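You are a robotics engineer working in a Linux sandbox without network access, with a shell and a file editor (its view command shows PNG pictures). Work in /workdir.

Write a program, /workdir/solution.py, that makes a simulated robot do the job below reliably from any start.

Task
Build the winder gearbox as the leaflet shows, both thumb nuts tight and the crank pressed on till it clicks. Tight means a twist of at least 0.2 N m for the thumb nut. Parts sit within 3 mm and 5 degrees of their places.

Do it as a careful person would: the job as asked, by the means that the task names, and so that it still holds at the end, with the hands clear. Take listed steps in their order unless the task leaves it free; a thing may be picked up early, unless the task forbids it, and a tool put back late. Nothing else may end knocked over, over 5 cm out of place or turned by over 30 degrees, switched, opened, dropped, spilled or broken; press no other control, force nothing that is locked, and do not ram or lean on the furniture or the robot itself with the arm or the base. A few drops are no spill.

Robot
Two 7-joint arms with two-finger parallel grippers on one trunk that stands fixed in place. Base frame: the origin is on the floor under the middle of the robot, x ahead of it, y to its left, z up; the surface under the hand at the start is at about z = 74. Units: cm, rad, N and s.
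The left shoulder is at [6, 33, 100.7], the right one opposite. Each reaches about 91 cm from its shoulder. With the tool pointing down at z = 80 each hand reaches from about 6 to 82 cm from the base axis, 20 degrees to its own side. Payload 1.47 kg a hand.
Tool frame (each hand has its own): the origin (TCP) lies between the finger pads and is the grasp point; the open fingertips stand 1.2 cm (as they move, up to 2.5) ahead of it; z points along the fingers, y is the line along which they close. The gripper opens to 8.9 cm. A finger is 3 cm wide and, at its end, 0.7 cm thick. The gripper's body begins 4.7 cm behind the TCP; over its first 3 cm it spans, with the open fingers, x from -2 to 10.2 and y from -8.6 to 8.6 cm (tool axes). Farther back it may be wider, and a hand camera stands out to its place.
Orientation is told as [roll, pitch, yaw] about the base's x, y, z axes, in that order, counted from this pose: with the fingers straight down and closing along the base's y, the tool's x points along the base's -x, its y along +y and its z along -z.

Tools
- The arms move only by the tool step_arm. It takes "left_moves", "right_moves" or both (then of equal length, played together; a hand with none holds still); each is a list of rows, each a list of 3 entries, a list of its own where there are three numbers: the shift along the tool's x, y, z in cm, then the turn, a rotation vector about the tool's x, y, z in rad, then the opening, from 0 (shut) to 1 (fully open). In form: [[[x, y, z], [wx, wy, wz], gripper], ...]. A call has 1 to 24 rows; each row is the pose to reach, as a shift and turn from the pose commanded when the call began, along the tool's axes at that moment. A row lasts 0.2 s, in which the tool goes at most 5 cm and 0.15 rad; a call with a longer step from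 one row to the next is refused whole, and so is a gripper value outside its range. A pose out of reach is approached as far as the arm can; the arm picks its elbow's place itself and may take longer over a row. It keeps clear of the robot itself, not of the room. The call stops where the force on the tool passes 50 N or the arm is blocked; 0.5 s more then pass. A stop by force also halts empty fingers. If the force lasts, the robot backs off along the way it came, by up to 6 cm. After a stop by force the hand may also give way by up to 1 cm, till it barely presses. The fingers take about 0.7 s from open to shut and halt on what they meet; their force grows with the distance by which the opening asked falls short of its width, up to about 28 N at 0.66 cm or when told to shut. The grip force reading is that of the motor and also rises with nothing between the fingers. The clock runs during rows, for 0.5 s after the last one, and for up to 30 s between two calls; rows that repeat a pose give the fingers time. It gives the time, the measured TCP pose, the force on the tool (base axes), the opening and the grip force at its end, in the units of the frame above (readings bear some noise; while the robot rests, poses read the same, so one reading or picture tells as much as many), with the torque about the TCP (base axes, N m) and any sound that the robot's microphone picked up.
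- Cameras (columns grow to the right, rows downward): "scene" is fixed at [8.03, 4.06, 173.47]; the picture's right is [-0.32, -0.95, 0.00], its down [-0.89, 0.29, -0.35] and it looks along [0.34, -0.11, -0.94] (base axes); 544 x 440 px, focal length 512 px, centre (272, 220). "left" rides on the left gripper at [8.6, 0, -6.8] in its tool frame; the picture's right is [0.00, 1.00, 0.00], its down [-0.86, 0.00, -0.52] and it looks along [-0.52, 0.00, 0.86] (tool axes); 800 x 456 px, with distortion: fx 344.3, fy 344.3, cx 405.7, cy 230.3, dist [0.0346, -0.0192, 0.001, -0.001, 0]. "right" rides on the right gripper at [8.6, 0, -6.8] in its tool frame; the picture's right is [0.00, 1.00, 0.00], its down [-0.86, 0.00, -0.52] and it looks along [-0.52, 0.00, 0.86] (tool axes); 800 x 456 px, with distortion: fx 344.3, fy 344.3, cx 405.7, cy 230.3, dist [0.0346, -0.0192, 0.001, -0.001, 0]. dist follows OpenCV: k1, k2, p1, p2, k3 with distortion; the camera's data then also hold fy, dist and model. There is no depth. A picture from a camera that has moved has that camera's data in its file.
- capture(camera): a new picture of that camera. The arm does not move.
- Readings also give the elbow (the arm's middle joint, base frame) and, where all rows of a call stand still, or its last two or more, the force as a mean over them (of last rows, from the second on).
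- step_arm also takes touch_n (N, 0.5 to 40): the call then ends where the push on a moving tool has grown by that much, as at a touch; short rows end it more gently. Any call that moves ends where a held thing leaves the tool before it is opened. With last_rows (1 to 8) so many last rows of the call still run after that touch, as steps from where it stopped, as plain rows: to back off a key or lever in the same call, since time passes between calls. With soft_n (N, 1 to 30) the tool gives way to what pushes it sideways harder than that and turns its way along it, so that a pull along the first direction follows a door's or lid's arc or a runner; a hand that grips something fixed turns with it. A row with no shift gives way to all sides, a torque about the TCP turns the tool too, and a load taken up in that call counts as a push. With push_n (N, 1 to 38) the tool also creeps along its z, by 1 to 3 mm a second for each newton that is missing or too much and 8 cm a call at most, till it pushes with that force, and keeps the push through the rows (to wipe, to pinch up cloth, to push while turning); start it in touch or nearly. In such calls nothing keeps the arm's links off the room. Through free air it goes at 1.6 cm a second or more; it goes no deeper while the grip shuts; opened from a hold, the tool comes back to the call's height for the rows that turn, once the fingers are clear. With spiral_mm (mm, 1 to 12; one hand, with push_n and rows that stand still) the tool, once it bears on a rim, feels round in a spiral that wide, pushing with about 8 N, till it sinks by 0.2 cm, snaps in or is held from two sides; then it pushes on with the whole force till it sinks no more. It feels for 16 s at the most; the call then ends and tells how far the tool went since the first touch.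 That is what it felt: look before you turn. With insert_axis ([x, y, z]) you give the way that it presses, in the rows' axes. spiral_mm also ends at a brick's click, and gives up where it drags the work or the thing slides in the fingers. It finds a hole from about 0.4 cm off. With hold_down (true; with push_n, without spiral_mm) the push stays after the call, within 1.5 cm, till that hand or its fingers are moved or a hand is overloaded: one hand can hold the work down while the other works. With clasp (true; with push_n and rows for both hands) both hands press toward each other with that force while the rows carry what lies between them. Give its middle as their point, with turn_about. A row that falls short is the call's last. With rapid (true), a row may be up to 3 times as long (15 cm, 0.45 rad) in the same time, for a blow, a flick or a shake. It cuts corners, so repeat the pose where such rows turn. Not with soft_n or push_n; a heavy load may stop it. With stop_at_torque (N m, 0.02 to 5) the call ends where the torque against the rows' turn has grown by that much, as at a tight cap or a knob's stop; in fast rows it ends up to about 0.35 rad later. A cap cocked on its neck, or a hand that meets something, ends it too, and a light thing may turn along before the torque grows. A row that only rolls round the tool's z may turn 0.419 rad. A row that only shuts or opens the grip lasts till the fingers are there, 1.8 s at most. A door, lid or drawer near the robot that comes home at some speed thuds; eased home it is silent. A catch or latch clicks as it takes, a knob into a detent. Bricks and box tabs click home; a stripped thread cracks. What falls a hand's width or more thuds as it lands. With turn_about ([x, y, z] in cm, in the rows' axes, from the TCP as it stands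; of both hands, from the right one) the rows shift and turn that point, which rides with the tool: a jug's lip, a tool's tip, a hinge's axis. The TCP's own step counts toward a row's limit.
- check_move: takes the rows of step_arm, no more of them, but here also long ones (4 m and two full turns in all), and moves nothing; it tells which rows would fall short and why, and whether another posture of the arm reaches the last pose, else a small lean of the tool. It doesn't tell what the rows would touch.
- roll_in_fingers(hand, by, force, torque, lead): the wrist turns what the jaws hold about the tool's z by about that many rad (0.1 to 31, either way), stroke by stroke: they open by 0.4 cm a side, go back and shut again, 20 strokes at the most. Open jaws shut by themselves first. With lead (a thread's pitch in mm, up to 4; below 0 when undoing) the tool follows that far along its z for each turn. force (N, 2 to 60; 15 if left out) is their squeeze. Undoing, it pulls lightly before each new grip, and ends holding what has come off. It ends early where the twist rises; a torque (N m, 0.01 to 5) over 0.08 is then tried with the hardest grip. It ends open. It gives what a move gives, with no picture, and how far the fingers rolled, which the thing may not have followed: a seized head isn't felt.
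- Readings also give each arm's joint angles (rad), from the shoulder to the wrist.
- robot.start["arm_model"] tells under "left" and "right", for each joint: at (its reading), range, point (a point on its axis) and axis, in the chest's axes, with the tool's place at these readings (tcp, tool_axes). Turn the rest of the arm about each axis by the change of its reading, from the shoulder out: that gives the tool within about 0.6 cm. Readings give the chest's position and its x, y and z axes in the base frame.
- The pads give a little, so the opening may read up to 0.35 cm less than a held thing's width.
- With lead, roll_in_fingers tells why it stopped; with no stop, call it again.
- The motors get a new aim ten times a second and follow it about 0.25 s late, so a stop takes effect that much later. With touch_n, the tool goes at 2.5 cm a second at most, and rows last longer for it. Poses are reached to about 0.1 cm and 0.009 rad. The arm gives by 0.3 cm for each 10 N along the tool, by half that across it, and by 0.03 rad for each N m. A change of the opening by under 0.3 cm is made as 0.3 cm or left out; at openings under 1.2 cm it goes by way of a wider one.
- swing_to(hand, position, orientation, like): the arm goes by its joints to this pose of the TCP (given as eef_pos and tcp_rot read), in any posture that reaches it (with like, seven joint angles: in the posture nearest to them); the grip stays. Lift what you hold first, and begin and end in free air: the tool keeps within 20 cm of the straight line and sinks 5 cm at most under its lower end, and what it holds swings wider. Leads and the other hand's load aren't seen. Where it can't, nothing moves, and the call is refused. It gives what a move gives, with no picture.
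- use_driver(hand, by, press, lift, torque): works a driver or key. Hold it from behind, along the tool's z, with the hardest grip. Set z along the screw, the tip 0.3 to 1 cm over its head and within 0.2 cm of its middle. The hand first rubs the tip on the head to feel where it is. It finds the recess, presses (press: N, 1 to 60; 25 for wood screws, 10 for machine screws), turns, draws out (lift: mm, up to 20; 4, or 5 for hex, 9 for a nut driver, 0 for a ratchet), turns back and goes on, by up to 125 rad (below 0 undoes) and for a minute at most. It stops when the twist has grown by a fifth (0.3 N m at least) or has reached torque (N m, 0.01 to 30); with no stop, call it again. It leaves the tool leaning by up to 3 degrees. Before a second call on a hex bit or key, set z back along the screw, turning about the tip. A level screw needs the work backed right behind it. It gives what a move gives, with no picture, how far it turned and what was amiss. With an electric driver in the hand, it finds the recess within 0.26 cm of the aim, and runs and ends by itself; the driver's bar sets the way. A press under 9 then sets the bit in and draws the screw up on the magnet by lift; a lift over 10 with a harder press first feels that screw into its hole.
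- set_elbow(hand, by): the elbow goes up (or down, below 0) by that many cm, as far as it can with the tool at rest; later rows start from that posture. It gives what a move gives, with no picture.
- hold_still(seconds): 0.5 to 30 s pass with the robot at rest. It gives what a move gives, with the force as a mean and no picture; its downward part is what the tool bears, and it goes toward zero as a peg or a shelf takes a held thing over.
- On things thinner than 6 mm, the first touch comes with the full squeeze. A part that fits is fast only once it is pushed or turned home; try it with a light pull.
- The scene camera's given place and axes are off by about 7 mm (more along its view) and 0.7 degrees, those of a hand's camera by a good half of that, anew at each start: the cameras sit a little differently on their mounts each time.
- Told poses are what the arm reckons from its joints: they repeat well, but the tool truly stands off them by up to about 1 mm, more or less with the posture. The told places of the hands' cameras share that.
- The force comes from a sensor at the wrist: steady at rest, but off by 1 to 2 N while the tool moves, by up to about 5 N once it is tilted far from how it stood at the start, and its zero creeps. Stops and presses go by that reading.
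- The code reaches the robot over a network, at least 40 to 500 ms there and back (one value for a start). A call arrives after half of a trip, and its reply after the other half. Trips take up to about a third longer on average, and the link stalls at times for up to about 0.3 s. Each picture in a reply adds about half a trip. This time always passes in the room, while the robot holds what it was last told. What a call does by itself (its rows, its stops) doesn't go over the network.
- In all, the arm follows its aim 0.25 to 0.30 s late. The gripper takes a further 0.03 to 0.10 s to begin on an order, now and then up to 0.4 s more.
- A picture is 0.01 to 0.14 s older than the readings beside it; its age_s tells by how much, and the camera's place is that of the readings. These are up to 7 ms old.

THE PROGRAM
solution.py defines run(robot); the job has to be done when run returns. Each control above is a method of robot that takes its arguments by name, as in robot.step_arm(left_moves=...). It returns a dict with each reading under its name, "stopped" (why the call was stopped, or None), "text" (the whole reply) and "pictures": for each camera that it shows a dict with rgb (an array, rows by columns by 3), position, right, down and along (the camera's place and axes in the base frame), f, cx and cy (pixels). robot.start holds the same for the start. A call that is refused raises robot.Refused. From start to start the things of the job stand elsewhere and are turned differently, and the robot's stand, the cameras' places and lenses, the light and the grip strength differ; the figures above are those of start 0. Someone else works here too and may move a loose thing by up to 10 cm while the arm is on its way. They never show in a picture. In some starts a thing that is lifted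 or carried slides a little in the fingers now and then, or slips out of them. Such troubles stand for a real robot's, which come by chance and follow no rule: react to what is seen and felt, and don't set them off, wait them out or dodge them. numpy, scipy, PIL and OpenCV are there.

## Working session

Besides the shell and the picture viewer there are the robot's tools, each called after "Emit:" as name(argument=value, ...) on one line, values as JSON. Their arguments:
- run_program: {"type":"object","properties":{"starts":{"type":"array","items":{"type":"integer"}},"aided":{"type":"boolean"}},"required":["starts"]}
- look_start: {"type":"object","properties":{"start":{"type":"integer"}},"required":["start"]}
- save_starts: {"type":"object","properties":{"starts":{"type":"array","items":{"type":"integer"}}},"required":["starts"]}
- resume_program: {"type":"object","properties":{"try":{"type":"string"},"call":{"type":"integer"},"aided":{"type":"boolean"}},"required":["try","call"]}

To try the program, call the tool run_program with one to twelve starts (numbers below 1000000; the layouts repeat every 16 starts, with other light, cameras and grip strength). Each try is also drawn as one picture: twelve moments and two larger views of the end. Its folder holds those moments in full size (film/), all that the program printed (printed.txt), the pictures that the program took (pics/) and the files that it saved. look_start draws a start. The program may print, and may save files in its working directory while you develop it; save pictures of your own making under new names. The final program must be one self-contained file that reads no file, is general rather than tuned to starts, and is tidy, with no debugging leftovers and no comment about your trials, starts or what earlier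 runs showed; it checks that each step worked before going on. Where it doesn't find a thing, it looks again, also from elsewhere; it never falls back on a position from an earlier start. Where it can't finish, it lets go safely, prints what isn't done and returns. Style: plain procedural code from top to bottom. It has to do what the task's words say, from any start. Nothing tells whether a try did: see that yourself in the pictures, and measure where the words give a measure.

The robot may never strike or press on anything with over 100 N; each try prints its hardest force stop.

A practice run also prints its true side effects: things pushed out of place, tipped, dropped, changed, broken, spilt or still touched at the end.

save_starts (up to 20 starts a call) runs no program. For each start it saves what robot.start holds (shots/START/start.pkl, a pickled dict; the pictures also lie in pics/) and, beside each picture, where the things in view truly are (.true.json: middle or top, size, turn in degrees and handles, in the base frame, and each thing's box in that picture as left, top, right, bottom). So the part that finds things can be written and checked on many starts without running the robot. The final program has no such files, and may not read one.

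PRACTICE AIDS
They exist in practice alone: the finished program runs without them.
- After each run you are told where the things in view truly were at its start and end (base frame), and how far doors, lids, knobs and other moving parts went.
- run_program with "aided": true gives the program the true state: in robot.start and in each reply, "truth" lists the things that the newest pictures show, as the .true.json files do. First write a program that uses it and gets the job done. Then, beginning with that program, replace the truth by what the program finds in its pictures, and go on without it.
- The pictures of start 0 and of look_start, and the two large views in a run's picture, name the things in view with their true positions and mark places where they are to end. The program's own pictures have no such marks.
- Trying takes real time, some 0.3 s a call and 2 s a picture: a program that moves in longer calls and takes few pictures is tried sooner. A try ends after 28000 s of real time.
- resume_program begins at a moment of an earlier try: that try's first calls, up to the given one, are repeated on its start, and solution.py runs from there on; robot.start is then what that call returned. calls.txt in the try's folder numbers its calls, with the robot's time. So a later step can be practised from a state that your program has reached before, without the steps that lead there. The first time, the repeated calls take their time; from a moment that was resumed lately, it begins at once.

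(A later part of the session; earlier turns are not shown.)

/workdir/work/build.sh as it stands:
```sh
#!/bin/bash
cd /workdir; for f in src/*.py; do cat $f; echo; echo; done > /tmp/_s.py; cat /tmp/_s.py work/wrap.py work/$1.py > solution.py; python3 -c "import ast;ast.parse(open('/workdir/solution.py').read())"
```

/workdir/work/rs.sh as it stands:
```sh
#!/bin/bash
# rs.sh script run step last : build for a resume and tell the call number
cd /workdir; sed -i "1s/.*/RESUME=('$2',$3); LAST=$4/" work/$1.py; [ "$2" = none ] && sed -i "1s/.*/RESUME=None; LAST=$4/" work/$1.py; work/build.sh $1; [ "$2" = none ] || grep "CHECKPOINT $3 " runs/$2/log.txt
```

```bash
cd /workdir; cat src/50_moves.py src/60_fetching.py
```

```text
# ---------------------------------------------------------------------------------------------
# Moving
# ---------------------------------------------------------------------------------------------

OPEN = 8.9
SWIVELS = {"left": (0.0, 0.2, -0.2, 0.4, -0.4), "right": (-0.1, -0.25, -0.4, -0.55, 0.1, 0.3)}
PARKED = {"left": frame((33, 40, 104), tool_axes(-np.pi / 2)), "right": frame((33, -33, 104), tool_axes(np.pi / 2))}


class Trouble(Exception):
    """A step did not work; another attempt may."""


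class Refusal(Trouble):
    """The robot would not make a move."""


def call(control, hand, aim, /, **arguments):
    """Runs a control that moves one hand and keeps track of its commanded pose, which is known more
    finely than its joints read. Returns why the call stopped, if it did."""
    try:
        state["now"] = getattr(state["robot"], control)(**arguments)
    except state["robot"].Refused as refusal:
        raise Refusal(f"{control} was refused: {refusal}")
    stopped, before = state["now"]["stopped"], state["aim"][hand]
    state["heard"] += "".join(line for line in state["now"]["text"].splitlines() if line.startswith("heard"))
    if stopped and "touch_n" in arguments:
        way = aim[:3, 3] - before[:3, 3]
        share = (tool(hand)[:3, 3] - before[:3, 3]) @ way / max(way @ way, 1e-6)
        aim = frame(before[:3, 3] + share * way, before[:3, :3] @ turn(share * rotvec_of(before[:3, :3].T @ aim[:3, :3])))
    elif "push_n" in arguments:
        aim = backed(aim, (aim[:3, 3] - tool(hand)[:3, 3]) @ aim[:3, 2])
    known = not stopped or "touch_n" in arguments
    state["aim"][hand] = aim if known and np.linalg.norm(aim[:3, 3] - tool(hand)[:3, 3]) < 0.8 else tool(hand)
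    for holder in [h for h in state["held"] if opening(h) < 0.5]:
        part = state["held"].pop(holder)["part"]
        lose(part, tool(holder)[:3, 3])
        raise Trouble(f"the {part['kind']} has slipped out of the fingers")
    if stopped and "blocked" in stopped:
        raise Trouble(f"the {hand} arm was blocked")
    return stopped


def reading(hand, name):
    return np.array(state["now"][f"{hand}_{name}"], float)


def tool(hand):
    return frame(reading(hand, "eef_pos"), Rotation.from_euler("xyz", reading(hand, "tcp_rot")).as_matrix() @ FINGERS_DOWN)


def joints(hand):
    return reading(hand, "joint angles")


def opening(hand):
    return float(reading(hand, "grip_width"))


def backed(T, by):
    return shifted(T, -by * T[:3, 2])


def raise_elbow(hand, by):
    call("set_elbow", hand, state["aim"][hand], hand=hand, by=float(by))


def nears_wall(hand, goal):
    now, then = gap_to_wall(hand, [joints(hand), follow(hand, joints(hand), goal)[0][0]])
    return then < min(0.3, now - 0.2)


def play(hand, poses, **guards):
    """One row for each pose. Returns why it stopped, if it did."""
    if nears_wall(hand, poses[-1]):
        raise_elbow(hand, 6)
        if nears_wall(hand, poses[-1]):
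            raise Refusal(f"the {hand} arm would touch the wall")
    grip = float(np.clip((state["asked"][hand] + 0.05) / 8.95, 0, 1)) if state["asked"][hand] else 0.0
    steps = [inverse(state["aim"][hand]) @ T for T in poses]
    rows = [[T[:3, 3].tolist(), rotvec_of(T[:3, :3]).tolist(), grip] for T in steps]
    return call("step_arm", hand, poses[-1], **{hand + "_moves": rows}, **guards)


def rest(hand, rows=1, **guards):
    return play(hand, [state["aim"][hand]] * rows, **guards)


def set_fingers(hand, width):
    state["asked"][hand] = width
    rest(hand)


def glide(hand, goal, pace=3.0, **guards):
    """Goes straight to a pose, by about pace cm a row. Returns why it stopped, if it did."""
    start = state["aim"][hand]
    way = inverse(start) @ goal
    shift, twist = way[:3, 3], rotvec_of(way[:3, :3])
    count = int(np.clip(np.ceil(max(np.linalg.norm(shift) / pace, np.linalg.norm(twist) / 0.1)), 1, 24))
    stopped = play(hand, [start @ frame(shift * k / count, turn(twist * k / count)) for k in range(1, count + 1)], **guards)
    if not stopped and np.linalg.norm((tool(hand) - goal)[:3, 3]) > 0.8:
        raise Trouble(f"the {hand} hand fell short of its goal")
    return stopped


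def rise(hand, by):
    glide(hand, shifted(state["aim"][hand], UP * by), 2.0)


def pick_postures(room, hand, goals):
    """For each goal a posture that keeps the arm clear, and which goals have one."""
    goals = np.reshape(goals, (-1, 4, 4))
    postures, best = np.zeros((len(goals), 7)), np.full(len(goals), 0.8)
    wanted = np.linalg.norm(goals[:, :3, 3] - 17 * goals[:, :3, 2] - shoulder(hand), axis=1) < 78
    for swivel in SWIVELS[hand]:
        todo = np.flatnonzero(wanted & (best < 4.5))
        if len(todo):
            others, reached = postures_for(hand, goals[todo], swivel)
            clearance = arm_clearance(room, hand, others)
            better = reached & (clearance > best[todo] + 0.5)
            postures[todo[better]], best[todo[better]] = others[better], clearance[better]
    return postures, best > 1.0


def way_clear(room, hand, start, end, points, other, clearance):
    postures = np.linspace(start, end, 30)
    tools = forward(hand, postures)[2]
    away = np.linalg.norm(tools[:, None, :3, 3] - tools[[0, -1], :3, 3], axis=2).min(1)
    return (arm_clearance(room, hand, postures, other).min() > clearance
            and tools_clear(room, tools[away > 0.7], points, 0.25).all()
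            and tools_clear(room, tools[away > 4], points, 1.5, 1.5).all())


def plan_route(room, hand, start, end, points, other):
    """The postures to swing through, with the other arm in the posture given: the end alone, or one or two
    higher ones before it; none if there is no clear way."""
    clearance = min(1.0, arm_clearance(room, hand, [start, end], other).min() - 0.05)
    if way_clear(room, hand, start, end, points, other, clearance):
        return [end]
    seeds = np.repeat(np.linspace(start, end, 3), 3, 0)
    axes, _, tools = forward(hand, seeds)
    goals = [shifted(T, by * (UP + 0.4 * unit(([40, 10 * SIDE[hand], 0] - T[:3, 3]) * [1, 1, 0])))
             for T, by in zip(tools, (4, 10, 18) * 3)]
    stops = [start, end] + [np.array([0.45, 0.15, 0, 1.55, 0, 1.45, q[6]]) for q in (start, end)]
    for swivels in (axes[:, 3, 2], axes[:, 3, 2] + 0.3 * SIDE[hand]):
        postures, reached = solve(hand, goals, seeds, swivels)
        stops += list(postures[reached])
    between = range(2, len(stops))
    routes = [(0, a, 1) for a in between] + [(0, a, b, 1) for a in between for b in between if a != b]
    legs = {}
    for route in sorted(routes, key=lambda r: (np.linalg.norm(np.diff([stops[k] for k in r], axis=0), axis=1) + 0.7).sum()):
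        for a, b in zip(route, route[1:]):
            if (a, b) not in legs:
                legs[a, b] = way_clear(room, hand, stops[a], stops[b], points, other, clearance)
            if not legs[a, b]:
                break
        else:
            return [stops[k] for k in route[1:]]
    return []


def swing(hand, goal, posture, halvings=3):
    """Goes by the joints to a pose; by halves where the way is long or is refused."""
    start = joints(hand)
    if np.abs(posture - start).max() < 2.8:
        angles = Rotation.from_matrix(goal[:3, :3] @ FINGERS_DOWN).as_euler("xyz")
        try:
            stopped = call("swing_to", hand, goal, hand=hand, position=goal[:3, 3].tolist(), orientation=angles.tolist(),
                           like=posture.tolist())
        except Refusal:
            if halvings == 0:
                raise
        else:
            if stopped:
                raise Trouble(f"the {hand} hand was stopped on its way")
            return
    middle = (start + posture) / 2
    swing(hand, forward(hand, middle)[2][0], middle, max(halvings - 1, 0))
    swing(hand, goal, posture, max(halvings - 1, 0))


def load_of(hand):
    """Points of what the hand holds, in the tool frame."""
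    held = state["held"].get(hand)
    return apply(held["pose"], body_of(held["part"]["kind"])[::3]) if held else np.zeros((0, 3))


def travel(hand, goal, posture=None):
    """Swings the hand to a pose by a way that is clear."""
    room = room_without()
    if posture is None:
        postures, found = pick_postures(room, hand, goal)
        if not found[0]:
            raise Trouble(f"the {hand} hand cannot reach its goal")
        posture = postures[0]
    points = np.vstack([gripper_points(opening(hand)), load_of(hand)])
    route = plan_route(room, hand, joints(hand), posture, points, joints(OTHER[hand]))
    if not route:
        raise Trouble(f"the {hand} hand has no clear way")
    for posture, T in zip(route, list(forward(hand, route)[2][:-1]) + [goal]):
        swing(hand, T, posture)


def park(hand):
    if np.linalg.norm(tool(hand)[:3, 3] - PARKED[hand][:3, 3]) > 3:
        travel(hand, PARKED[hand], state["parked"][hand])


def look(hand):
    """A picture by the hand's camera, whose told place also gives the tool's pose more finely than its reading."""
    picture = state["robot"].capture(camera=hand)["pictures"][hand]
    view = make_view(picture, state["correction"][hand], state["balance"][hand], tool(hand), opening(hand))
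    state["mounts"][hand].append(inverse(tool(hand)) @ view["told"])
    view["tool"] = view["told"] @ inverse(mean_pose(state["mounts"][hand]))
    return view
# ---------------------------------------------------------------------------------------------
# Taking a part, and getting it upright into a hand that can fit it
# ---------------------------------------------------------------------------------------------

# From above: the part's width between the fingers, and the fingertips' height over its underside.
TOP_GRIPS = {"bearing": (2.6, 0.24), "thumb nut": (2.7, 0.3), "spacer": (1.6, 2.0), "spool pinion": (1.4, 3.2),
             "double gear": (0.97, 4.7), "crank gear": (0.97, 4.9), "plate": (4.4, 0.15), "crank": (2.0, 0.5)}
# A part that lies: the point between the fingers, its width there, and whether they close along its axis.
# But for the discs, the first grip of each leaves room for the other hand to take it from above.
SIDE_GRIPS = {"spacer": [((0, 0, 0.2), 1.6, False), ((0, 0, 2.0), 1.6, False), ((0, 0, 3.8), 1.6, False),
                         ((0, 0, 2.0), 4.0, True)],
              "spool pinion": [((0, 0, 1.1), 2.7, False), ((0, 0, 3.9), 1.4, False)],
              "double gear": [((0, 0, 1.7), 5.15, False)], "crank gear": [((0, 0, 2.95), 5.15, False)],
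              "crank": [((4.2, 0, 3.9), 1.46, False), ((0, 0, 0.99), 1.98, True), ((4.2, 0, 2.92), 3.36, True),
                        ((0, 0, -0.4), 2.0, False)],
              "bearing": [((0, 0, 0.4), 2.6, False)], "thumb nut": [((0, 0, 0.6), 2.7, False)], "plate": []}
PLAY, RELEASE, HOVER, MEETING_BACK, CARRY_Z, ABOVE_ALL = 1.3, 0.8, 11.0, 10.0, TABLE_Z + 8.5, 10.4
# What follows a grip and what that detour costs, and the cost of a grip that was tried in vain.
SEQUELS, TRIED = {"fit": 0, "hand over": 0, "put down": 12}, 14


def top_grip(kind, spin, pitch=0.0):
    """The tool's pose in the part's frame: turned by spin about its axis, and pitched about the closing line."""
    width, tips = TOP_GRIPS[kind]
    aside = np.clip(2.6 * pitch, -0.9, 0.9) if kind in DISCS else 0.5 * (kind == "crank")
    dip = (1.5 - abs(aside)) * np.sin(abs(pitch))
    height = tips + 0.5 * dip if kind in GEARS else max(tips, 0.15 + dip)
    return frame(height * UP, tool_axes(spin) @ turn([0, pitch, 0])) @ frame((aside, 0, -fingertip(width)))


def make_grip(tool_pose, width, point, sequel, lays=(np.eye(3),), sideways=False, spare=0.55):
    """A way to hold a part: the tool's pose, the part's width and its point between the fingers, what may follow
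    at best, how the part may be turned when it is set down, and how far above the point the pads still find hold."""
    return {"tool": tool_pose, "width": width, "point": point, "sequel": sequel, "lays": lays, "sideways": sideways,
            "spare": spare, "play": PLAY}


def top_grips(kind, T):
    """Grips along a part's axis. Only a plain one, and on the crank only one turn of it, serves to fit the part."""
    width, tips = TOP_GRIPS[kind]
    spins = (0, np.pi) if kind in ("plate", "crank") else np.arange(24) * np.pi / 12
    spots = (0, 3.5, -3.5, 7, -7) if kind == "plate" else (0,)
    return [make_grip(T @ frame((x, 0, 0)) @ top_grip(kind, spin, pitch), width, (x, 0, tips),
                      "put down" if x or pitch or (spin and kind == "crank") else "fit")
            for x, spin, pitch in itertools.product(spots, spins, (0, 0.15, -0.15, 0.3, -0.3, 0.45, -0.45, 0.6, -0.6, 0.8, -0.8))]


def side_grips(kind, T):
    """Grips on a part that lies. A disc that stands on edge is to be set down aslant, so that it falls flat."""
    floor, grips = max(apply(T, body_of(kind))[:, 2].min(), TABLE_Z), []
    lays = [turn(0.7 * unit(cross(T[:3, 2], UP))) @ T[:3, :3]] if kind in DISCS else [settled(kind, T)[:3, :3], T[:3, :3]]
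    slants = [(0, 0)] + [(way * p, way * a) for p, a in ((0.25, 0), (0.5, 0), (0.5, 0.9), (0.75, 0.9)) for way in (1, -1)]
    for number, (point, width, endwise) in enumerate(SIDE_GRIPS[kind]):
        middle, spare = apply(T, point), 0.5 * endwise
        for (pitch, aside), half_turns in itertools.product(slants, (0, 1)):
            axes = tool_axes(heading(T[:3, 2]) + np.pi * (half_turns + endwise / 2)) @ turn([0, pitch, 0])
            depth = (middle[2] - floor - 0.2 - (1.5 - abs(aside)) * abs(np.sin(pitch))) / np.cos(pitch)
            sequel = "put down" if number or aside or kind in DISCS or axes[:, 2] @ T[:3, 2] < -0.1 else "hand over"
            grips += [make_grip(frame(middle, axes) @ frame((aside, 0, d - fingertip(width))),
                                width, point, sequel, lays, True, spare)
                      for d in (min(depth, 1.1), 0.36 - spare) if depth > 0.35 - spare]
    return grips


def tipping_grips(kind, T):
    """Grips on a disc that lies upside down, from which it can be stood on edge."""
    width = TOP_GRIPS[kind][0]
    tools = [backed(frame(T[:3, 3], tool_axes(k * np.pi / 12) @ turn([0, -0.45, 0])), fingertip(width) - 0.45) for k in range(24)]
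    return [make_grip(pose, width, (0, 0, 0), "put down", [turn(1.45 * pose[:3, 1]) @ T[:3, :3]], spare=0) for pose in tools]


def tight_grips(T, grips):
    """Variants for a part that lies close to other things: off its middle, shallower, and with less play."""
    variants = []
    for grip, aside, higher in itertools.product(grips, (0, 0.5, -0.5, 0.95, -0.95), (0, 0.2)):
        pose = shifted(grip["tool"], aside * level(heading(grip["tool"][:3, 0])) + higher * UP)
        x, _, z = apply(inverse(pose), apply(T, grip["point"]) + grip["spare"] * UP)
        if abs(x) < 1.2 and fingertip(grip["width"]) - z > 0.28:
            variants.append(dict(grip, tool=pose, play=0.6, sequel="put down"))
    return variants


def reachable(room, hand, goals, widths, margin, back=HOVER):
    """Which goals the hand can go to along its fingers, and for those the posture at the beginning of that way."""
< truncated lines 300-389 >
..., 0, 1]))), point)
    if kind == "plate":
        pose = turned(pose, turn_between(pose[:3, 0], unit(pose[:3, 0] * [1, 0, 1])), point)
    state["held"][hand] = dict(grip, part=part, pose=shifted(pose, [0, -point[1], 0]), width=found, sure=sure, tries=0)
    part.update(pose=None, tried=[], retries=0)


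def lift_clear(hand):
    """Raises what the hand holds above all that may stand on the table."""
    lowest = apply(state["aim"][hand], load_of(hand))[:, 2].min()
    if lowest < CARRY_Z:
        rise(hand, CARRY_Z - lowest)


def lower(hand, z, pace=0.12, force=4):
    """Goes straight down to a height of the TCP, or till it touches. Returns how far it is still above."""
    glide(hand, shifted(state["aim"][hand], UP * (z - state["aim"][hand][2, 3])), pace, touch_n=force)
    return tool(hand)[2, 3] - z


def skim_table(hand, gap):
    """Feels for the table, and leaves the fingertips no more than a gap above it."""
    z = state["aim"][hand][2, 3]
    lower(hand, z - 0.7, 0.07, 2.5)
    rise(hand, min(z, tool(hand)[2, 3] + gap) - state["aim"][hand][2, 3])


def close_in(hand, goal, kind):
    """Goes the last bit of the way to a grip, and eases off a touch at its very end."""
    if glide(hand, goal, 0.22, touch_n=3.5):
        if np.linalg.norm((tool(hand) - goal)[:3, 3]) > 0.35:
            raise Trouble(f"the fingers met something at the {kind}")
        glide(hand, backed(state["aim"][hand], 0.12))


def let_go(hand, T, by=PLAY):
    held = state["held"].pop(hand)
    held["part"]["pose"] = T
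    set_fingers(hand, min(OPEN, opening(hand) + by))
    return held["part"]


def pick_up(part, grip):
    kind, planned, hand = part["kind"], part["pose"], grip["hand"]
    part["tried"].append((hand, apply(planned, grip["point"]), grip["tool"][:3, 1]))
    park(OTHER[hand])
    set_fingers(hand, grip["width"] + grip["play"])
    travel(hand, backed(grip["tool"], HOVER), grip["posture"])
    views = [look(hand)]
    check_place(part, views)
    near = min(fingertip(grip["width"]) - apply(inverse(grip["tool"]) @ planned, body_of(kind))[:, 2].min() + 1.5, HOVER - 2)
    if glide(hand, backed(carried_along(kind, grip, planned, part["pose"]), near)):
        raise Trouble(f"the hand was stopped above the {kind}")
    views.append(look(hand))
    check_place(part, views)
    T = part["pose"]
    goal = carried_along(kind, grip, planned, T)
    glide(hand, backed(goal, near - 1.0))
    close_in(hand, goal, kind)
    if kind == "bearing" and T[2, 2] > 0.99 and T[2, 3] < TABLE_Z + 0.1:
        skim_table(hand, 0.3 if grip["sequel"] == "fit" else 0.15)
    grasp(hand, part, T, grip, rests_flat(kind, T) and not grip["sideways"])
    if kind in ("thumb nut", "crank") and on_base(T[:3, 3]) and glide(hand, shifted(state["aim"][hand], UP), 0.08, touch_n=6):
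        let_go(hand, T)
        raise Trouble(f"the {kind} sits fast")
    lift_clear(hand)


def fit_in_view(view, kind, T, doubt, reaches, pivot, blockers=()):
    """Fits a part with the doubts along the tool's axes."""
    return fit_part([view], kind, T, doubt, reaches, view["tool"][:3, :3], pivot, blockers)


def see_held(hand, view):
    """Measures how the part sits in the fingers: as it was taken, unless the picture clearly shows otherwise.
    Tells whether the picture shows it well enough."""
    held = state["held"][hand]
    kind, guess = held["part"]["kind"], view["tool"] @ held["pose"]
    pivot = apply(guess, held["point"])
    spin = 0.1 if kind in TEETH or kind == "crank" else 0.002
    twists = (spin, 0.03) if held["sideways"] else (0.002, spin)
    T, share = fit_in_view(view, kind, guess, (0.2, 0.1, 0.003, twists[0], 0.001, twists[1]), (5, 3, 2), pivot)
    loose = (0.5, 0.1, 0.5, twists[0], 0.15, twists[1])
    slid, fits = fit_in_view(view, kind, guess, loose, (14, 9, 5, 3, 2), pivot)
    rolls = (0, 0.3, -0.3, 0.6, -0.6) if kind == "crank" else (0,)
    for down, pitch, rolled in itertools.product((0, 0.4, 0.9), (0, 0.15, -0.15, 0.35, -0.35), rolls):
        if max(share, fits) < 0.7:
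            start = shifted(turned(guess, turn(view["tool"][:3, 1] * pitch) @ turn(guess[:3, 2] * rolled), pivot), -down * UP)
            slid, fits = max((slid, fits), fit_in_view(view, kind, start, loose, (7, 4, 2, 2), pivot), key=lambda fit: fit[1])
    moved = np.linalg.norm(apply(slid @ inverse(T), pivot) - pivot) > 0.3 or angle_between(slid[:3, 2], T[:3, 2]) > 0.06
    if fits > share + (-0.03 if fits > 0.7 and (moved or not held["sure"]) else 0.12):
        T, share = slid, fits
    if share < 0.4:
        held["sure"] = False
    else:
        held["pose"] = inverse(view["tool"]) @ T
    return share >= 0.4


def goal_for(hand, target, nominal):
    """The tool's pose that puts the held part at the target, with the tool turned much as in nominal."""
    held = state["held"][hand]
    axes = turn_between(nominal[:3, :3] @ held["pose"][:3, 2], target[:3, 2]) @ nominal[:3, :3]
    if held["part"]["kind"] in ("plate", "crank"):
        off = np.arcsin(cross(axes @ held["pose"][:3, 0], target[:3, 0]) @ target[:3, 2])
        axes = turn(target[:3, 2] * off * np.sign(axes @ held["pose"][:3, 0] @ target[:3, 0])) @ axes
    return frame(target[:3, 3] - axes @ held["pose"][:3, 3], axes)


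def free_spots(radius):
    """Places on the bare table with so much room around them, the handiest for both arms first."""
    free = (state["bare"] & (room_without()[0] == 0)).astype(np.uint8)
    room = cv2.distanceTransform(free, cv2.DIST_L2, 5)[::12, ::12] * MAP_CELL
    spots = np.stack([MAP_X, MAP_Y, np.full(MAP_SIZE, TABLE_Z)], -1)[::12, ::12][room > radius]
    cost = np.linalg.norm(spots - [42, 0, TABLE_Z], axis=1) - 3 * np.minimum(room[room > radius] - radius, 3)
    return spots[np.argsort(cost)]


def places_to_put(hand, fitters):
    """Free places for the held part, as (the detour that taking it from there would mean, its pose, the tool's pose
    and the posture before it)."""
    held, room, offers = state["held"][hand], room_without(), []
    for axes in held["lays"]:
        body = body_of(held["part"]["kind"]) @ axes.T
        middle = np.append((body.min(0) + body.max(0))[:2] / 2, body[:, 2].min())
        fingers = apply(frame(-middle, axes) @ inverse(held["pose"]), gripper_points(held["width"]))
        middle[2] += min(0.0, fingers[:, 2].min() - 0.12)
        rests = np.array([frame(axes=turn(UP * spin)) @ frame(-middle, axes) for spin in np.arange(12) * np.pi / 6])
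        for spot in free_spots(min(np.linalg.norm((body - middle)[:, :2], axis=1).max() + 2.0, 6.0))[:60]:
            targets = frame(spot) @ rests
            goals = targets @ inverse(held["pose"])
            good, postures = reachable(room, hand, goals, [held["width"] + PLAY], 0.5)
            good &= tools_clear(room, goals, load_of(hand), 1.0, -0.1)
            if good.any():
                k = np.argmin(np.abs(postures - joints(hand)).max(1) + 99 * ~good)
                options = grip_options(dict(held["part"], pose=settled(held["part"]["kind"], targets[k])), fitters)
                offers.append((options[0]["detour"] if options else 99, targets[k], goals[k], postures[k]))
                if offers[-1][0] == 0 or not fitters or len(offers) == 12:
                    return offers
    return offers


def put_down(hand, fitters):
    """Sets the held part on a free place from which it can be taken better."""
    park(OTHER[hand])
    held, offers = state["held"][hand], places_to_put(hand, fitters)
    part, kind = held["part"], held["part"]["kind"]
    if not offers:
        raise Trouble(f"there is no free place for the {kind}")
    _, target, goal, posture = min(offers, key=lambda offer: offer[0])
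    travel(hand, backed(goal, HOVER), posture)
    glide(hand, shifted(goal, 3 * UP))
    see_held(hand, look(hand))
    goal = goal_for(hand, target, goal)
    glide(hand, shifted(goal, 2 * UP))
    lower(hand, goal[2, 3] + 0.5, 0.3, 3)
    lower(hand, goal[2, 3] - 0.8, 0.07, 2)
    resting = settled(kind, target)
    let_go(hand, resting)
    if angle_between(resting[:3, 2], target[:3, 2]) > 0.3:
        lose(part, target[:3, 3])
    glide(hand, backed(state["aim"][hand], 2.5), 0.6)
    glide(hand, backed(state["aim"][hand], HOVER - 2.5))


def against_table(tools, points):
    """At which tool poses the hand's camera sees these points with the bare table behind them."""
    eyes = tools[:, :3] @ CAMERA
    return state["bare"][cells(eyes + (points - eyes) * (TABLE_Z - eyes[:, 2:]) / np.minimum((points - eyes)[:, 2:], -1e-3))]


def meetings(giver):
    """Ways in which the other hand can take the held part along its axis, as (the giver's pose and posture,
    the taker's pose and its posture before it), the best first."""
    held, taker = state["held"][giver], OTHER[giver]
    kind = held["part"]["kind"]
    width, room, found = TOP_GRIPS[kind][0], room_without(), []
    grips = []
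    for spin in [0.0] if kind == "crank" else heading(held["pose"][1, :2]) + np.pi / 2 + np.arange(4) * np.pi / 2:
        for grip in [backed(top_grip(kind, spin), by) for by in (0, 0.2, 0.4, 0.6)]:
            if min(gap_to_gripper(apply(held["pose"] @ backed(grip, by), gripper_points(width + wide)), held["width"] + more)
                   for by in (0, 1.5) for wide, more in ((PLAY, 0), (0, RELEASE))) > 0.15:
                grips.append(grip)
                break
    along = -held["pose"][:3, 2]
    middle, across = unit(UP + along), unit(along - UP)
    inner = np.array([middle, across, cross(middle, across)])
    poses = []
    for way, tip in [(w, t) for w in (0, 0.5, -0.5) for t in (0, 0.3, -0.3)]:
        side = level(SIDE[giver] * np.pi / 2 + way)
        outer = turn(tip * cross(UP, side)) @ np.array([-UP, side, cross(-UP, side)]).T
        poses += [frame((x, y, z), outer @ inner) for x in (34, 42, 50) for y in (-10, 0, 10) for z in (85, 89, 94)]
    poses = np.array(poses)
    poses = poses[tools_clear(room, poses, np.vstack([gripper_points(held["width"] + PLAY), load_of(giver)]), 1.5, 2.0)]
    postures, good = pick_postures(room, giver, poses)
    if good.any():
        retreats, reached = follow(giver, postures[good], poses[good] @ frame((0, 0, -MEETING_BACK)))
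        good[good] = reached & (arm_clearance(room, giver, retreats) > 1.0)
    poses, postures = poses[good], postures[good]
    for grip in grips:
        goals = poses @ held["pose"] @ grip
        good, before = reachable(room, taker, goals, [width + PLAY], 1.5, MEETING_BACK)
        good &= arm_clearance(room, taker, before, postures) > 0.5
        middles = (poses @ held["pose"])[:, :3] @ np.append(inner_points(kind).mean(0), 1)
        plain = np.sum([against_table(tools, middles) for tools in (poses, goals @ frame((0, 0, -4)))], 0)
        for k in np.flatnonzero(good):
            cost = (0.25 * poses[k, 2, 3] + np.abs(postures[k, 4:]).sum() / 3 + np.abs(before[k, 4:]).sum() / 3
                    + 3 * (heights_at(room, poses[k, :3, 3], 3.0) > 0) - 2 * plain[k])
            found.append((cost, poses[k], postures[k], goals[k], before[k]))
    return [meeting[1:] for meeting in sorted(found, key=lambda meeting: meeting[0])]


def hand_over(giver, fitters):
    """Gives a part that is held sideways to the other hand, which takes it along its axis."""
    held, taker = state["held"][giver], OTHER[giver]
    part, kind = held["part"], held["part"]["kind"]
    width, tips = TOP_GRIPS[kind]
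    see_held(giver, look(giver))
    options = meetings(giver)
    for pose, posture, goal, before in options[(held["tries"] - 1) * len(options) // 3:][:8]:
        if plan_route(room_without(), taker, state["parked"][taker], before, gripper_points(width + PLAY), posture):
            break
    else:
        raise Trouble(f"the hands cannot meet over the {kind}")
    grip = make_grip(goal, width, tips * UP, "fit" if taker in fitters else "put down")
    planned = pose @ held["pose"]
    park(taker)
    set_fingers(taker, width + PLAY)
    travel(giver, pose, posture)
    see_held(giver, look(giver))
    T = pose @ held["pose"]
    goal = carried_along(kind, grip, planned, T)
    travel(taker, backed(goal, MEETING_BACK), before)
    glide(taker, backed(goal, height_of(kind) - tips + 1.5))
    fingers = [(pose, box_corners(gripper_boxes(held["width"])[:11]))]
    T, share = fit_in_view(look(taker), kind, T, (0.3, 0.3, 0.1, 0.02, 0.02, 0.1 if kind in TEETH else 0.03),
                           (8, 4, 2, 2), apply(T, grip["point"]), fingers)
    if share < 0.4:
        raise Trouble(f"the {taker} camera does not find the {kind} in the other hand")
    goal = carried_along(kind, grip, planned, T)
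    glide(taker, backed(goal, height_of(kind) - tips + 0.6))
    close_in(taker, goal, kind)
    grasp(taker, part, T, grip, False)
    let_go(giver, None, RELEASE)
    glide(giver, backed(state["aim"][giver], MEETING_BACK), 1.0)
    park(giver)


def hindrances(part):
    """Offers to set aside the loose parts that keep the fingers from a part, each with its distance from it."""
    middle = middle_of(part["kind"], part["pose"])
    gaps = [(np.linalg.norm(apply(other["pose"], body_of(kind)) - middle, axis=1).min(), other)
            for kind in COUNTS for other in loose_parts(kind) if other is not part]
    gaps = [(gap, other) for gap, other in gaps if gap < 8]
    if not gaps or not grip_options(part, HANDS, [other for _, other in gaps]):
        return []
    return [(gap, other, dict(grip, sequel="put down")) for gap, other in gaps for grip in grip_options(other, HANDS)[:1]]


def take_one(kind, fitters):
    """Picks up a loose part of this kind: one that has strayed onto the base, else the handiest. If none is to be had,
    it picks up a part that is in the way."""
    offers = []
    for part in sorted(loose_parts(kind), key=lambda p: np.linalg.norm(p["pose"][:3, 3] - state["base"][:3, 3])):
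        offers += [(grip["detour"] - 30 * on_base(middle_of(kind, part["pose"])), part, grip)
                   for grip in grip_options(part, fitters)[:1]]
        if offers and offers[-1][0] <= 0:
            break
    offers = offers or [offer for part in loose_parts(kind) for offer in hindrances(part)]
    if not offers:
        for part in loose_parts(kind):
            deny(part)
        raise Trouble(f"no {kind} is to be had")
    pick_up(*min(offers, key=lambda offer: offer[0])[1:])


def fetch(kind, fitters):
    """Gets a part of this kind upright into one of the hands that can fit it, and returns that hand."""
    for _ in range(5):
        if not state["held"]:
            search(kind)
            take_one(kind, fitters)
        (hand, held), = state["held"].items()
        held["tries"] += 1
        if held["sequel"] == "fit" and held["tries"] <= 3:
            return hand
        if held["sequel"] == "hand over" and held["tries"] <= 2:
            hand_over(hand, fitters)
        else:
            put_down(hand, fitters)
    raise Trouble(f"the {kind} could not be got upright into a hand")
```

```bash
cd /workdir; sed -n 80,175p src/60_fetching.py; work/rs.sh e9 042_start417 14 15; python -m pyflakes solution.py 2>&1 | head
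```

```text
    return variants


def reachable(room, hand, goals, widths, margin, back=HOVER):
    """Which goals the hand can go to along its fingers, and for those the posture at the beginning of that way."""
    good = np.ones(len(goals), bool)
    for width, by in [(w, 0) for w in widths] + [(widths[-1], back * k / 3) for k in (1, 2, 3)]:
        good[good] = tools_clear(room, goals[good] @ frame((0, 0, -by)), gripper_points(width), margin, 0.05)
    postures = np.zeros((len(goals), 7))
    if good.any():
        low, found = pick_postures(room, hand, goals[good])
        good[good], low = found, low[found]
    if good.any():
        postures[good], reached = follow(hand, low, goals[good] @ frame((0, 0, -back)))
        good[good] = reached & (arm_clearance(room, hand, postures[good]) > 1.0)
    return good, postures


def fitting_poses(hand, kind, place):
    """The tool's poses with a part, held from above, in its place (base frame), and postures above them."""
    spins = {"crank": [0.0], "thumb nut": np.arange(12) * np.pi / 6}.get(kind, [0.0, np.pi])
    goals = np.array([state["base by"][hand] @ frame(place) @ top_grip(kind, spin) for spin in spins])
    room = {0: np.maximum(state["tall"], state["clutter"])}
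    good, postures = reachable(room, hand, goals, [OPEN / 2], 0.5, ABOVE_ALL - place[2])
    if kind == "thumb nut":
        good = np.all([np.roll(good, k) for k in range(6)], 0) & (SIDE[hand] * postures[:, 6] > -0.35)
    return goals[good], postures[good]


def grip_options(part, fitters, ignored=()):
    """The grips that are in reach and clear of all but the ignored parts, each with its hand and posture, the best first.
    Grips like those already tried in vain come late."""
    kind, T, options = part["kind"], part["pose"], {}
    grips = (top_grips if T[2, 2] > 0.45 else tipping_grips if kind in DISCS and T[2, 2] < -0.9 else side_grips)(kind, T)
    grips = [grip for grip in grips if grip["tool"][2, 2] < -0.55]
    for doubt, (clutter, margin, tight) in enumerate([(True, 1.25, False), (True, 0.5, False), (False, 0.5, False),
                                                      (False, 0.25, False), (True, 0.25, True), (False, 0.25, True)]):
        if any(option["detour"] < (TRIED if tight else 1) for option in options.values()):
            break
        room, choices = room_without(part, *ignored, clutter=clutter), tight_grips(T, grips) if tight else grips
        for hand, width in itertools.product(HANDS, {choice["width"] for choice in choices}):
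            numbers = np.array([k for k, choice in enumerate(choices) if choice["width"] == width])
            good, postures = reachable(room, hand, np.array([choices[k]["tool"] for k in numbers]),
                                       [width, width + choices[0]["play"]], margin)
            for k, posture in zip(numbers[good], postures[good]):
                goal, sequel, point = choices[k]["tool"], choices[k]["sequel"], apply(T, choices[k]["point"])
                if (OTHER[hand] if sequel == "hand over" else hand) not in fitters:
                    sequel = "put down"
                detour = SEQUELS[sequel] + sum(TRIED + 2 * (other == hand) for other, place, closing in part["tried"]
                                               if np.linalg.norm(place - point) < 1 and abs(closing @ goal[:3, 1]) > 0.9)
                tips = goal[:3, 3] + fingertip(width) * goal[:3, 2]
                cost = (detour + 2.0 * doubt + 5 * np.arccos(min(1, -goal[2, 2])) + 0.5 * abs(abs(posture[6]) - 1.5)
                        + 3 * (tips - point)[2] * (choices[k]["sideways"] or tight) + abs((tips - point) @ goal[:3, 0]) * tight
                        + 0.25 * np.abs(posture - joints(hand)).max() + 0.04 * np.linalg.norm(goal[:3, 3] - shoulder(hand)))
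                options.setdefault((hand, k, tight),
                                   dict(choices[k], hand=hand, posture=posture, sequel=sequel, cost=cost, detour=detour))
    return sorted(options.values(), key=lambda option: option["cost"])


def carried_along(kind, grip, old, new):
    """The tool's pose for a grip that was planned on a part at pose old, with the part at pose new."""
    if grip["sideways"]:
        change = turn(UP * wrap(heading(new[:3, 2]) - heading(old[:3, 2])))
    elif kind in ("plate", "crank"):
        change = new[:3, :3] @ old[:3, :3].T
    else:
        change = turn_between(old[:3, 2], new[:3, 2])
    was, is_now = apply(old, grip["point"]), apply(new, grip["point"])
    return shifted(turned(grip["tool"], change, was), is_now - was)


def check_place(part, views):
    """Makes sure that a loose part is where it was, and measures its pose anew."""
    kind = part["kind"]
    T, share = refine(views, kind, part["pose"], 0.4)
    found = share > 0.5 and refine(views[-1:], kind, T, 0.05)[1] > 0.45
    if not found:
        deny(part)
    review(views[-1])
    if not found:
        raise Trouble(f"the {kind} is not where it was")
    part["pose"] = T


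def grasp(hand, part, T, grip, sure):
    """Shuts the fingers on a part at pose T and notes how it sits in them."""
    kind, width = part["kind"], grip["width"]
    set_fingers(hand, 0)
    found = opening(hand)
    if not -0.45 < found - width < 0.25:
        set_fingers(hand, min(OPEN, max(found, width) + grip["play"]))
        raise Trouble(f"the fingers met {found:.1f} cm where the {kind} has {width:.1f}")
    pose = inverse(mean_pose([state["aim"][hand], tool(hand)])) @ T
    point, endwise = apply(pose, grip["point"]), abs(pose[1, 2]) > 0.7
    pose = turned(pose, turn_between(pose[:3, 2], unit(pose[:3, 2] * ([0, 1, 0] if endwise else [1, 0, 1]))), point)
    if kind == "plate":
CHECKPOINT 14 call 405
python3.13: No module named pyflakes
```

Emit:
resume_program(try="042_start417", call=405)

```text
start 417: the program ran to its end; ended at 941 s after 38 calls; force stops 0; side effects: none; picture: runs/043_start417/film.png
truly, at the start (base frame, cm): crank gear middle [65.0, 17.5, 77.9], turned -100.0 degrees; double gear middle [62.1, 9.5, 77.4], turned -85.0 degrees; spool pinion middle [74.2, 16.7, 77.0], turned -128.0 degrees; ball bearing middle [45.7, -17.9, 74.4], turned 39.0 degrees; ball bearing middle [70.8, -26.0, 74.4], turned -157.0 degrees; ball bearing middle [52.4, -37.7, 74.4], turned 42.0 degrees; ball bearing middle [48.5, -30.1, 74.4], turned 154.0 degrees; ball bearing middle [50.0, -23.6, 74.4], turned 113.0 degrees; ball bearing middle [44.3, -38.8, 74.4], turned 11.0 degrees; bearing plate middle [47.7, 10.0, 74.4], turned -91.0 degrees; spacer tube middle [37.2, -11.1, 76.0], turned 61.0 degrees; spacer tube middle [67.5, -2.8, 76.0], turned -121.0 degrees; thumb nut middle [38.3, -20.3, 74.6], turned -43.0 degrees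; thumb nut middle [62.4, -47.0, 74.6], turned -131.0 degrees; crank middle [46.8, -6.4, 74.9], turned -98.0 degrees; gear holder middle [58.2, 16.9, 74.7], turned -85.0 degrees
truly, at the end (base frame, cm): crank gear middle [58.6, -8.4, 79.3], turned -83.0 degrees; double gear middle [58.5, -12.0, 78.3], turned 133.0 degrees; spool pinion middle [58.6, -15.6, 78.3], turned -82.0 degrees; ball bearing middle [58.6, -15.6, 75.9], turned 15.0 degrees; ball bearing middle [58.6, -8.4, 75.9], turned -165.0 degrees; ball bearing middle [58.6, -12.0, 80.8], turned 54.0 degrees; ball bearing middle [58.6, -15.6, 80.8], turned -49.0 degrees; ball bearing middle [58.6, -8.4, 80.8], turned -165.0 degrees; bearing plate middle [58.6, -12.0, 80.4], turned 90.0 degrees; spacer tube middle [58.6, -3.8, 78.0], turned -164.0 degrees; spacer tube middle [58.6, -20.2, 78.0], turned 29.0 degrees; thumb nut middle [58.5, -20.2, 81.5], turned -160.0 degrees; thumb nut middle [58.6, -3.8, 81.5], turned -24.0 degrees; crank middle [58.6, -10.5, 84.3], turned -90.0 degrees; red bracket middle [54.0, 31.2, 75.0], turned -98.0 degrees; gearbox base middle [58.6, -12.0, 77.8], turned -90.0 degrees
truly, parts that move: brown mailer right front ear turns from 90 (shut) to 0 (open) degrees: -0 at the start, -0 to -0 on the way, -0 at the end; brown mailer right inner wall turns from 90 (shut) to 0 (open) degrees: 0 at the start, 0 to 0 on the way, 0 at the end
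The gearbox is built: both thumb nuts are tight and the crank has clicked.
```

```bash
cd /workdir; cut -c1-330 runs/043_start417/log.txt | tail -50; work/rs.sh e9 042_start423 12 15
```

```text
HAND OVER
  view 70 right
   held was [ 3.896 -4.193  1.6  ] [-1.     0.     0.019] 1.57 tool-aim [0.079 0.032 0.08 ]
     fit crank 0.96 [ 3.895 -4.193  1.584] [-1.    -0.008  0.019] 1.578
     fit crank 0.95 [ 3.898 -4.201  1.595] [-1.    -0.002  0.009] 1.572
   held now [ 3.898 -4.201  1.595] [-1.    -0.002  0.009] 1.572
  #416 893s step l [32.95, 39.99, 103.97] [0.003, -0.002, -1.572] F [-0.2, -0.1, 0.6] Mz 0.0 w 3.33    q [-0.269 -0.702  0.01   2.433  0.009  1.407  1.306]
  #417 895s swin r [42.0, -10.03, 85.0] [-0.002, -0.791, 2.075] F [1.4, 0.7, -1.1] Mz 0.16 w 1.47    q [ 0.592  0.239 -0.386  2.232  0.923  1.196  0.682]
  view 71 right
   held was [ 3.898 -4.201  1.595] [-1.    -0.002  0.009] 1.572 tool-aim [ 0.086 -0.021 -0.001]
     fit crank 1.0 [ 3.874 -4.228  1.643] [-1.     0.007  0.009] 1.563
     fit crank 1.0 [ 3.874 -4.22   1.65 ] [-1.     0.001  0.001] 1.57
   held now [ 3.874 -4.22   1.65 ] [-1.     0.001  0.001] 1.57
  #419 898s swin l [42.46, -1.09, 90.31] [0.78, 0.039, -2.683] F [-0.5, 0.1, 0.6] Mz 0.06 w 3.33    q [ 0.665 -0.026  0.143  2.438  1.749  0.19  -0.422]
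  #420 899s step l [43.88, -3.84, 87.19] [0.78, 0.039, -2.683] F [0.0, -0.1, 0.8] Mz 0.02 w 3.33    q [ 0.677  0.143  0.147  2.302  1.96   0.173 -0.642]
  view 72 left
     fit crank 0.99 [-0.33   0.058  8.576] [-0.004 -0.002 -1.   ] 3.14
  #422 900s step l [44.34, -4.3, 86.57] [0.78, 0.039, -2.683] F [-0.1, 0.0, 0.5] Mz 0.02 w 3.33    q [ 0.681  0.176  0.143  2.274  1.986  0.173 -0.674]
  #423 905s step l [45.91, -7.24, 83.26] [0.78, 0.039, -2.683] F [0.1, -0.1, 0.7] Mz 0.01 w 3.33 {'touch_n': 3.5}   q [ 0.799  0.34   0.031  2.138  2.117  0.192 -0.791]
  #424 907s step l [45.92, -7.24, 83.27] [0.78, 0.039, -2.683] F [0.1, -0.2, 0.6] Mz -0.02 w 2.01    q [ 0.799  0.339  0.031  2.138  2.117  0.192 -0.792]
  #425 908s step r [42.0, -10.02, 85.01] [-0.002, -0.791, 2.077] F [1.8, 0.8, -0.7] Mz 0.19 w 2.31    q [ 0.592  0.239 -0.386  2.232  0.923  1.196  0.682]
  #426 911s step r [45.42, -16.24, 92.06] [-0.004, -0.789, 2.073] F [1.6, 0.9, -1.0] Mz 0.19 w 2.31    q [ 0.489  0.18  -0.464  2.086  0.771  1.414  0.749]
  #427 913s swin r [33.05, -32.96, 104.06] [0.0, 0.002, 1.571] F [1.4, -0.3, -0.1] Mz 0.0 w 2.31    q [-0.218 -0.738  0.155  2.443  0.105  1.431  1.454]
FIT crank [-3.63  0.    8.  ] left
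  #428 915s swin l [46.76, -17.29, 88.99] [0.518, -0.541, -2.491] F [0.2, -0.1, 0.5] Mz -0.02 w 2.01    q [0.745 0.454 0.038 1.834 1.052 0.613 0.754]
  #429 918s swin l [51.64, -7.86, 87.32] [0.004, 0.002, -1.571] F [0.3, 0.1, 0.4] Mz -0.01 w 2.01    q [ 0.737  0.567 -0.007  1.534  0.     1.04   2.3  ]
  view 73 left
   held was [-0.478  0.     3.001] [-0.002  0.    -1.   ] 3.14 tool-aim [-0.006  0.019 -0.04 ]
     fit crank 0.74 [-0.523  0.04   3.001] [-0.002  0.    -1.   ] -3.136
     fit crank 0.93 [-0.431  0.059  2.966] [-0.075 -0.    -0.997] -3.133
   held now [-0.431  0.059  2.966] [-0.075 -0.    -0.997] -3.133
   base moves [-0.007  0.032] -0.0015
  #431 920s step l [58.52, -7.67, 87.29] [0.0, -0.073, -1.563] F [0.2, -0.1, 0.2] Mz 0.0 w 2.01    q [0.639 0.73  0.002 1.279 0.065 1.091 2.189]
  #432 921s step l [58.56, -7.75, 86.58] [0.0, -0.075, -1.563] F [0.3, -0.2, 0.5] Mz -0.01 w 2.01 {'touch_n': 4}   q [0.641 0.738 0.002 1.285 0.066 1.075 2.189]
   goal [58.593 -7.701 84.925]
  #433 924s step l [58.57, -7.68, 85.14] [0.0, -0.073, -1.563] F [0.4, 0.2, 1.3] Mz -0.02 w 2.01 {'touch_n': 3} stopped in row 15 (left hand): the force on the tool changed by as much as was asked  q [0.641 0.752 0.    1.304 0.068 1.042 2.185]
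  #434 925s step l [58.6, -7.78, 85.13] [0.0, -0.073, -1.563] F [0.0, 0.1, 0.8] Mz -0.01 w 3.33    q [0.641 0.756 0.    1.299 0.068 1.045 2.187]
  #435 926s step l [58.6, -7.76, 87.59] [0.002, -0.075, -1.563] F [-0.3, -0.1, 0.8] Mz -0.01 w 3.33    q [ 0.642  0.73  -0.002  1.271  0.068  1.096  2.189]
  #436 928s step l [58.59, -7.75, 87.54] [0.0, -0.075, -1.563] F [-0.1, 0.0, 0.5] Mz -0.01 w 0.0    q [ 0.642  0.73  -0.002  1.271  0.068  1.098  2.189]
  #437 928s step l [58.77, -8.23, 87.62] [0.005, 0.002, -1.559] F [0.2, 0.3, 1.0] Mz -0.02 w 0.0    q [ 0.682  0.794 -0.03   1.15   0.017  1.196  2.238]
  #438 930s step l [58.6, -8.38, 87.09] [0.003, 0.0, -1.562] F [-0.1, 0.2, 0.8] Mz -0.02 w 0.0 {'touch_n': 4}   q [ 0.684  0.796 -0.028  1.161  0.019  1.183  2.238]
  #439 932s step l [58.67, -8.42, 86.59] [0.003, 0.0, -1.562] F [0.1, 0.0, 1.4] Mz -0.01 w 0.0 {'touch_n': 3} stopped in row 8 (left hand): the force on the tool changed by as much as was asked  q [ 0.684  0.805 -0.028  1.162  0.019  1.173  2.238]
   TOP off 0.179
  #440 935s step l [58.86, -8.45, 86.45] [0.012, -0.002, -1.56] F [-9.3, 8.8, 30.0] Mz -0.03 w 0.0 {'push_n': 30}  heard: snap q [ 0.686  0.808 -0.031  1.161  0.019  1.164  2.238]
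  #441 938s step l [58.68, -8.4, 86.47] [0.0, 0.002, -1.562] F [0.1, -0.3, 1.0] Mz 0.0 w 0.0 {'push_n': 1.5}   q [ 0.686  0.806 -0.03   1.159  0.023  1.176  2.236]
  #442 939s step l [58.67, -8.37, 86.82] [0.002, 0.0, -1.562] F [0.0, 0.2, 0.8] Mz -0.01 w 0.0    q [ 0.686  0.805 -0.031  1.155  0.023  1.182  2.236]
>> The gearbox is built: both thumb nuts are tight and the crank has clicked.
  #443 941s swin l [32.97, 39.98, 103.98] [0.002, 0.0, -1.569] F [-0.1, 0.0, 0.5] Mz -0.02 w 0.0    q [-0.267 -0.7    0.009  2.431  0.007  1.408  1.312]
CHECKPOINT end call 443
CPU 3.120911726
CHECKPOINT 12 call 429
```

Emit:
resume_program(try="042_start423", call=429)

```text
start 423: the program ran to its end; ended at 1133 s after 116 calls; force stops 0; side effects: none; picture: runs/044_start423/film.png
truly, at the start (base frame, cm): crank gear middle [76.3, 16.9, 78.2], turned 136.0 degrees; double gear middle [53.7, -8.3, 77.0], turned -172.0 degrees; spool pinion middle [78.8, -5.6, 77.0], turned 74.0 degrees; ball bearing middle [63.9, -29.2, 74.4], turned 156.0 degrees; ball bearing middle [89.2, -37.8, 74.4], turned -65.0 degrees; ball bearing middle [60.4, -3.9, 74.4], turned -88.0 degrees; ball bearing middle [70.6, -28.9, 74.4], turned -172.0 degrees; ball bearing middle [65.7, -46.1, 74.4], turned -73.0 degrees; ball bearing middle [79.4, -11.4, 74.4], turned 44.0 degrees; bearing plate middle [56.4, 18.3, 74.4], turned -129.0 degrees; spacer tube middle [57.0, -27.8, 76.0], turned 21.0 degrees; spacer tube middle [68.8, 13.1, 76.3], turned 155.0 degrees; thumb nut middle [72.1, -47.2, 74.6], turned 169.0 degrees; thumb nut middle [72.1, -34.1, 74.6], turned 95.0 degrees; crank middle [53.4, 4.2, 74.9], turned 63.0 degrees; gearbox base middle [68.5, -12.0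, 77.8], turned -90.0 degrees
truly, at the end (base frame, cm): crank gear middle [68.6, -8.4, 79.3], turned 79.0 degrees; double gear middle [68.6, -12.0, 78.3], turned 171.0 degrees; spool pinion middle [68.6, -15.6, 78.4], turned -45.0 degrees; ball bearing middle [68.6, -8.4, 75.9], turned -16.0 degrees; ball bearing middle [68.6, -8.4, 80.8], turned 165.0 degrees; ball bearing middle [68.6, -15.6, 75.9], turned -166.0 degrees; ball bearing middle [68.6, -15.6, 80.8], turned -45.0 degrees; ball bearing middle [68.6, -12.0, 80.8], turned 75.0 degrees; bearing plate middle [68.6, -12.0, 80.4], turned -90.0 degrees; spacer tube middle [68.5, -20.2, 78.0], turned -159.0 degrees; spacer tube middle [68.6, -3.8, 78.0], turned 95.0 degrees; thumb nut middle [68.6, -3.8, 81.5], turned -109.0 degrees; thumb nut middle [68.5, -20.2, 81.5], turned -100.0 degrees; crank middle [68.6, -10.4, 84.3], turned -90.0 degrees; brown mailer right inner wall middle [59.5, 39.8, 74.1], turned to 0.0 degrees (shut 90.0, open 0.0); red bracket middle [64.0, 31.2, 75.0], turned -98.0 degrees
truly, parts that move: brown mailer right front ear turns from 90 (shut) to 0 (open) degrees: -0 at the start, -0 to -0 on the way, -0 at the end; brown mailer right inner wall turns from 90 (shut) to 0 (open) degrees: 0 at the start, 0 to 0 on the way, 0 at the end
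The gearbox is built: both thumb nuts are tight and the crank has clicked.
```

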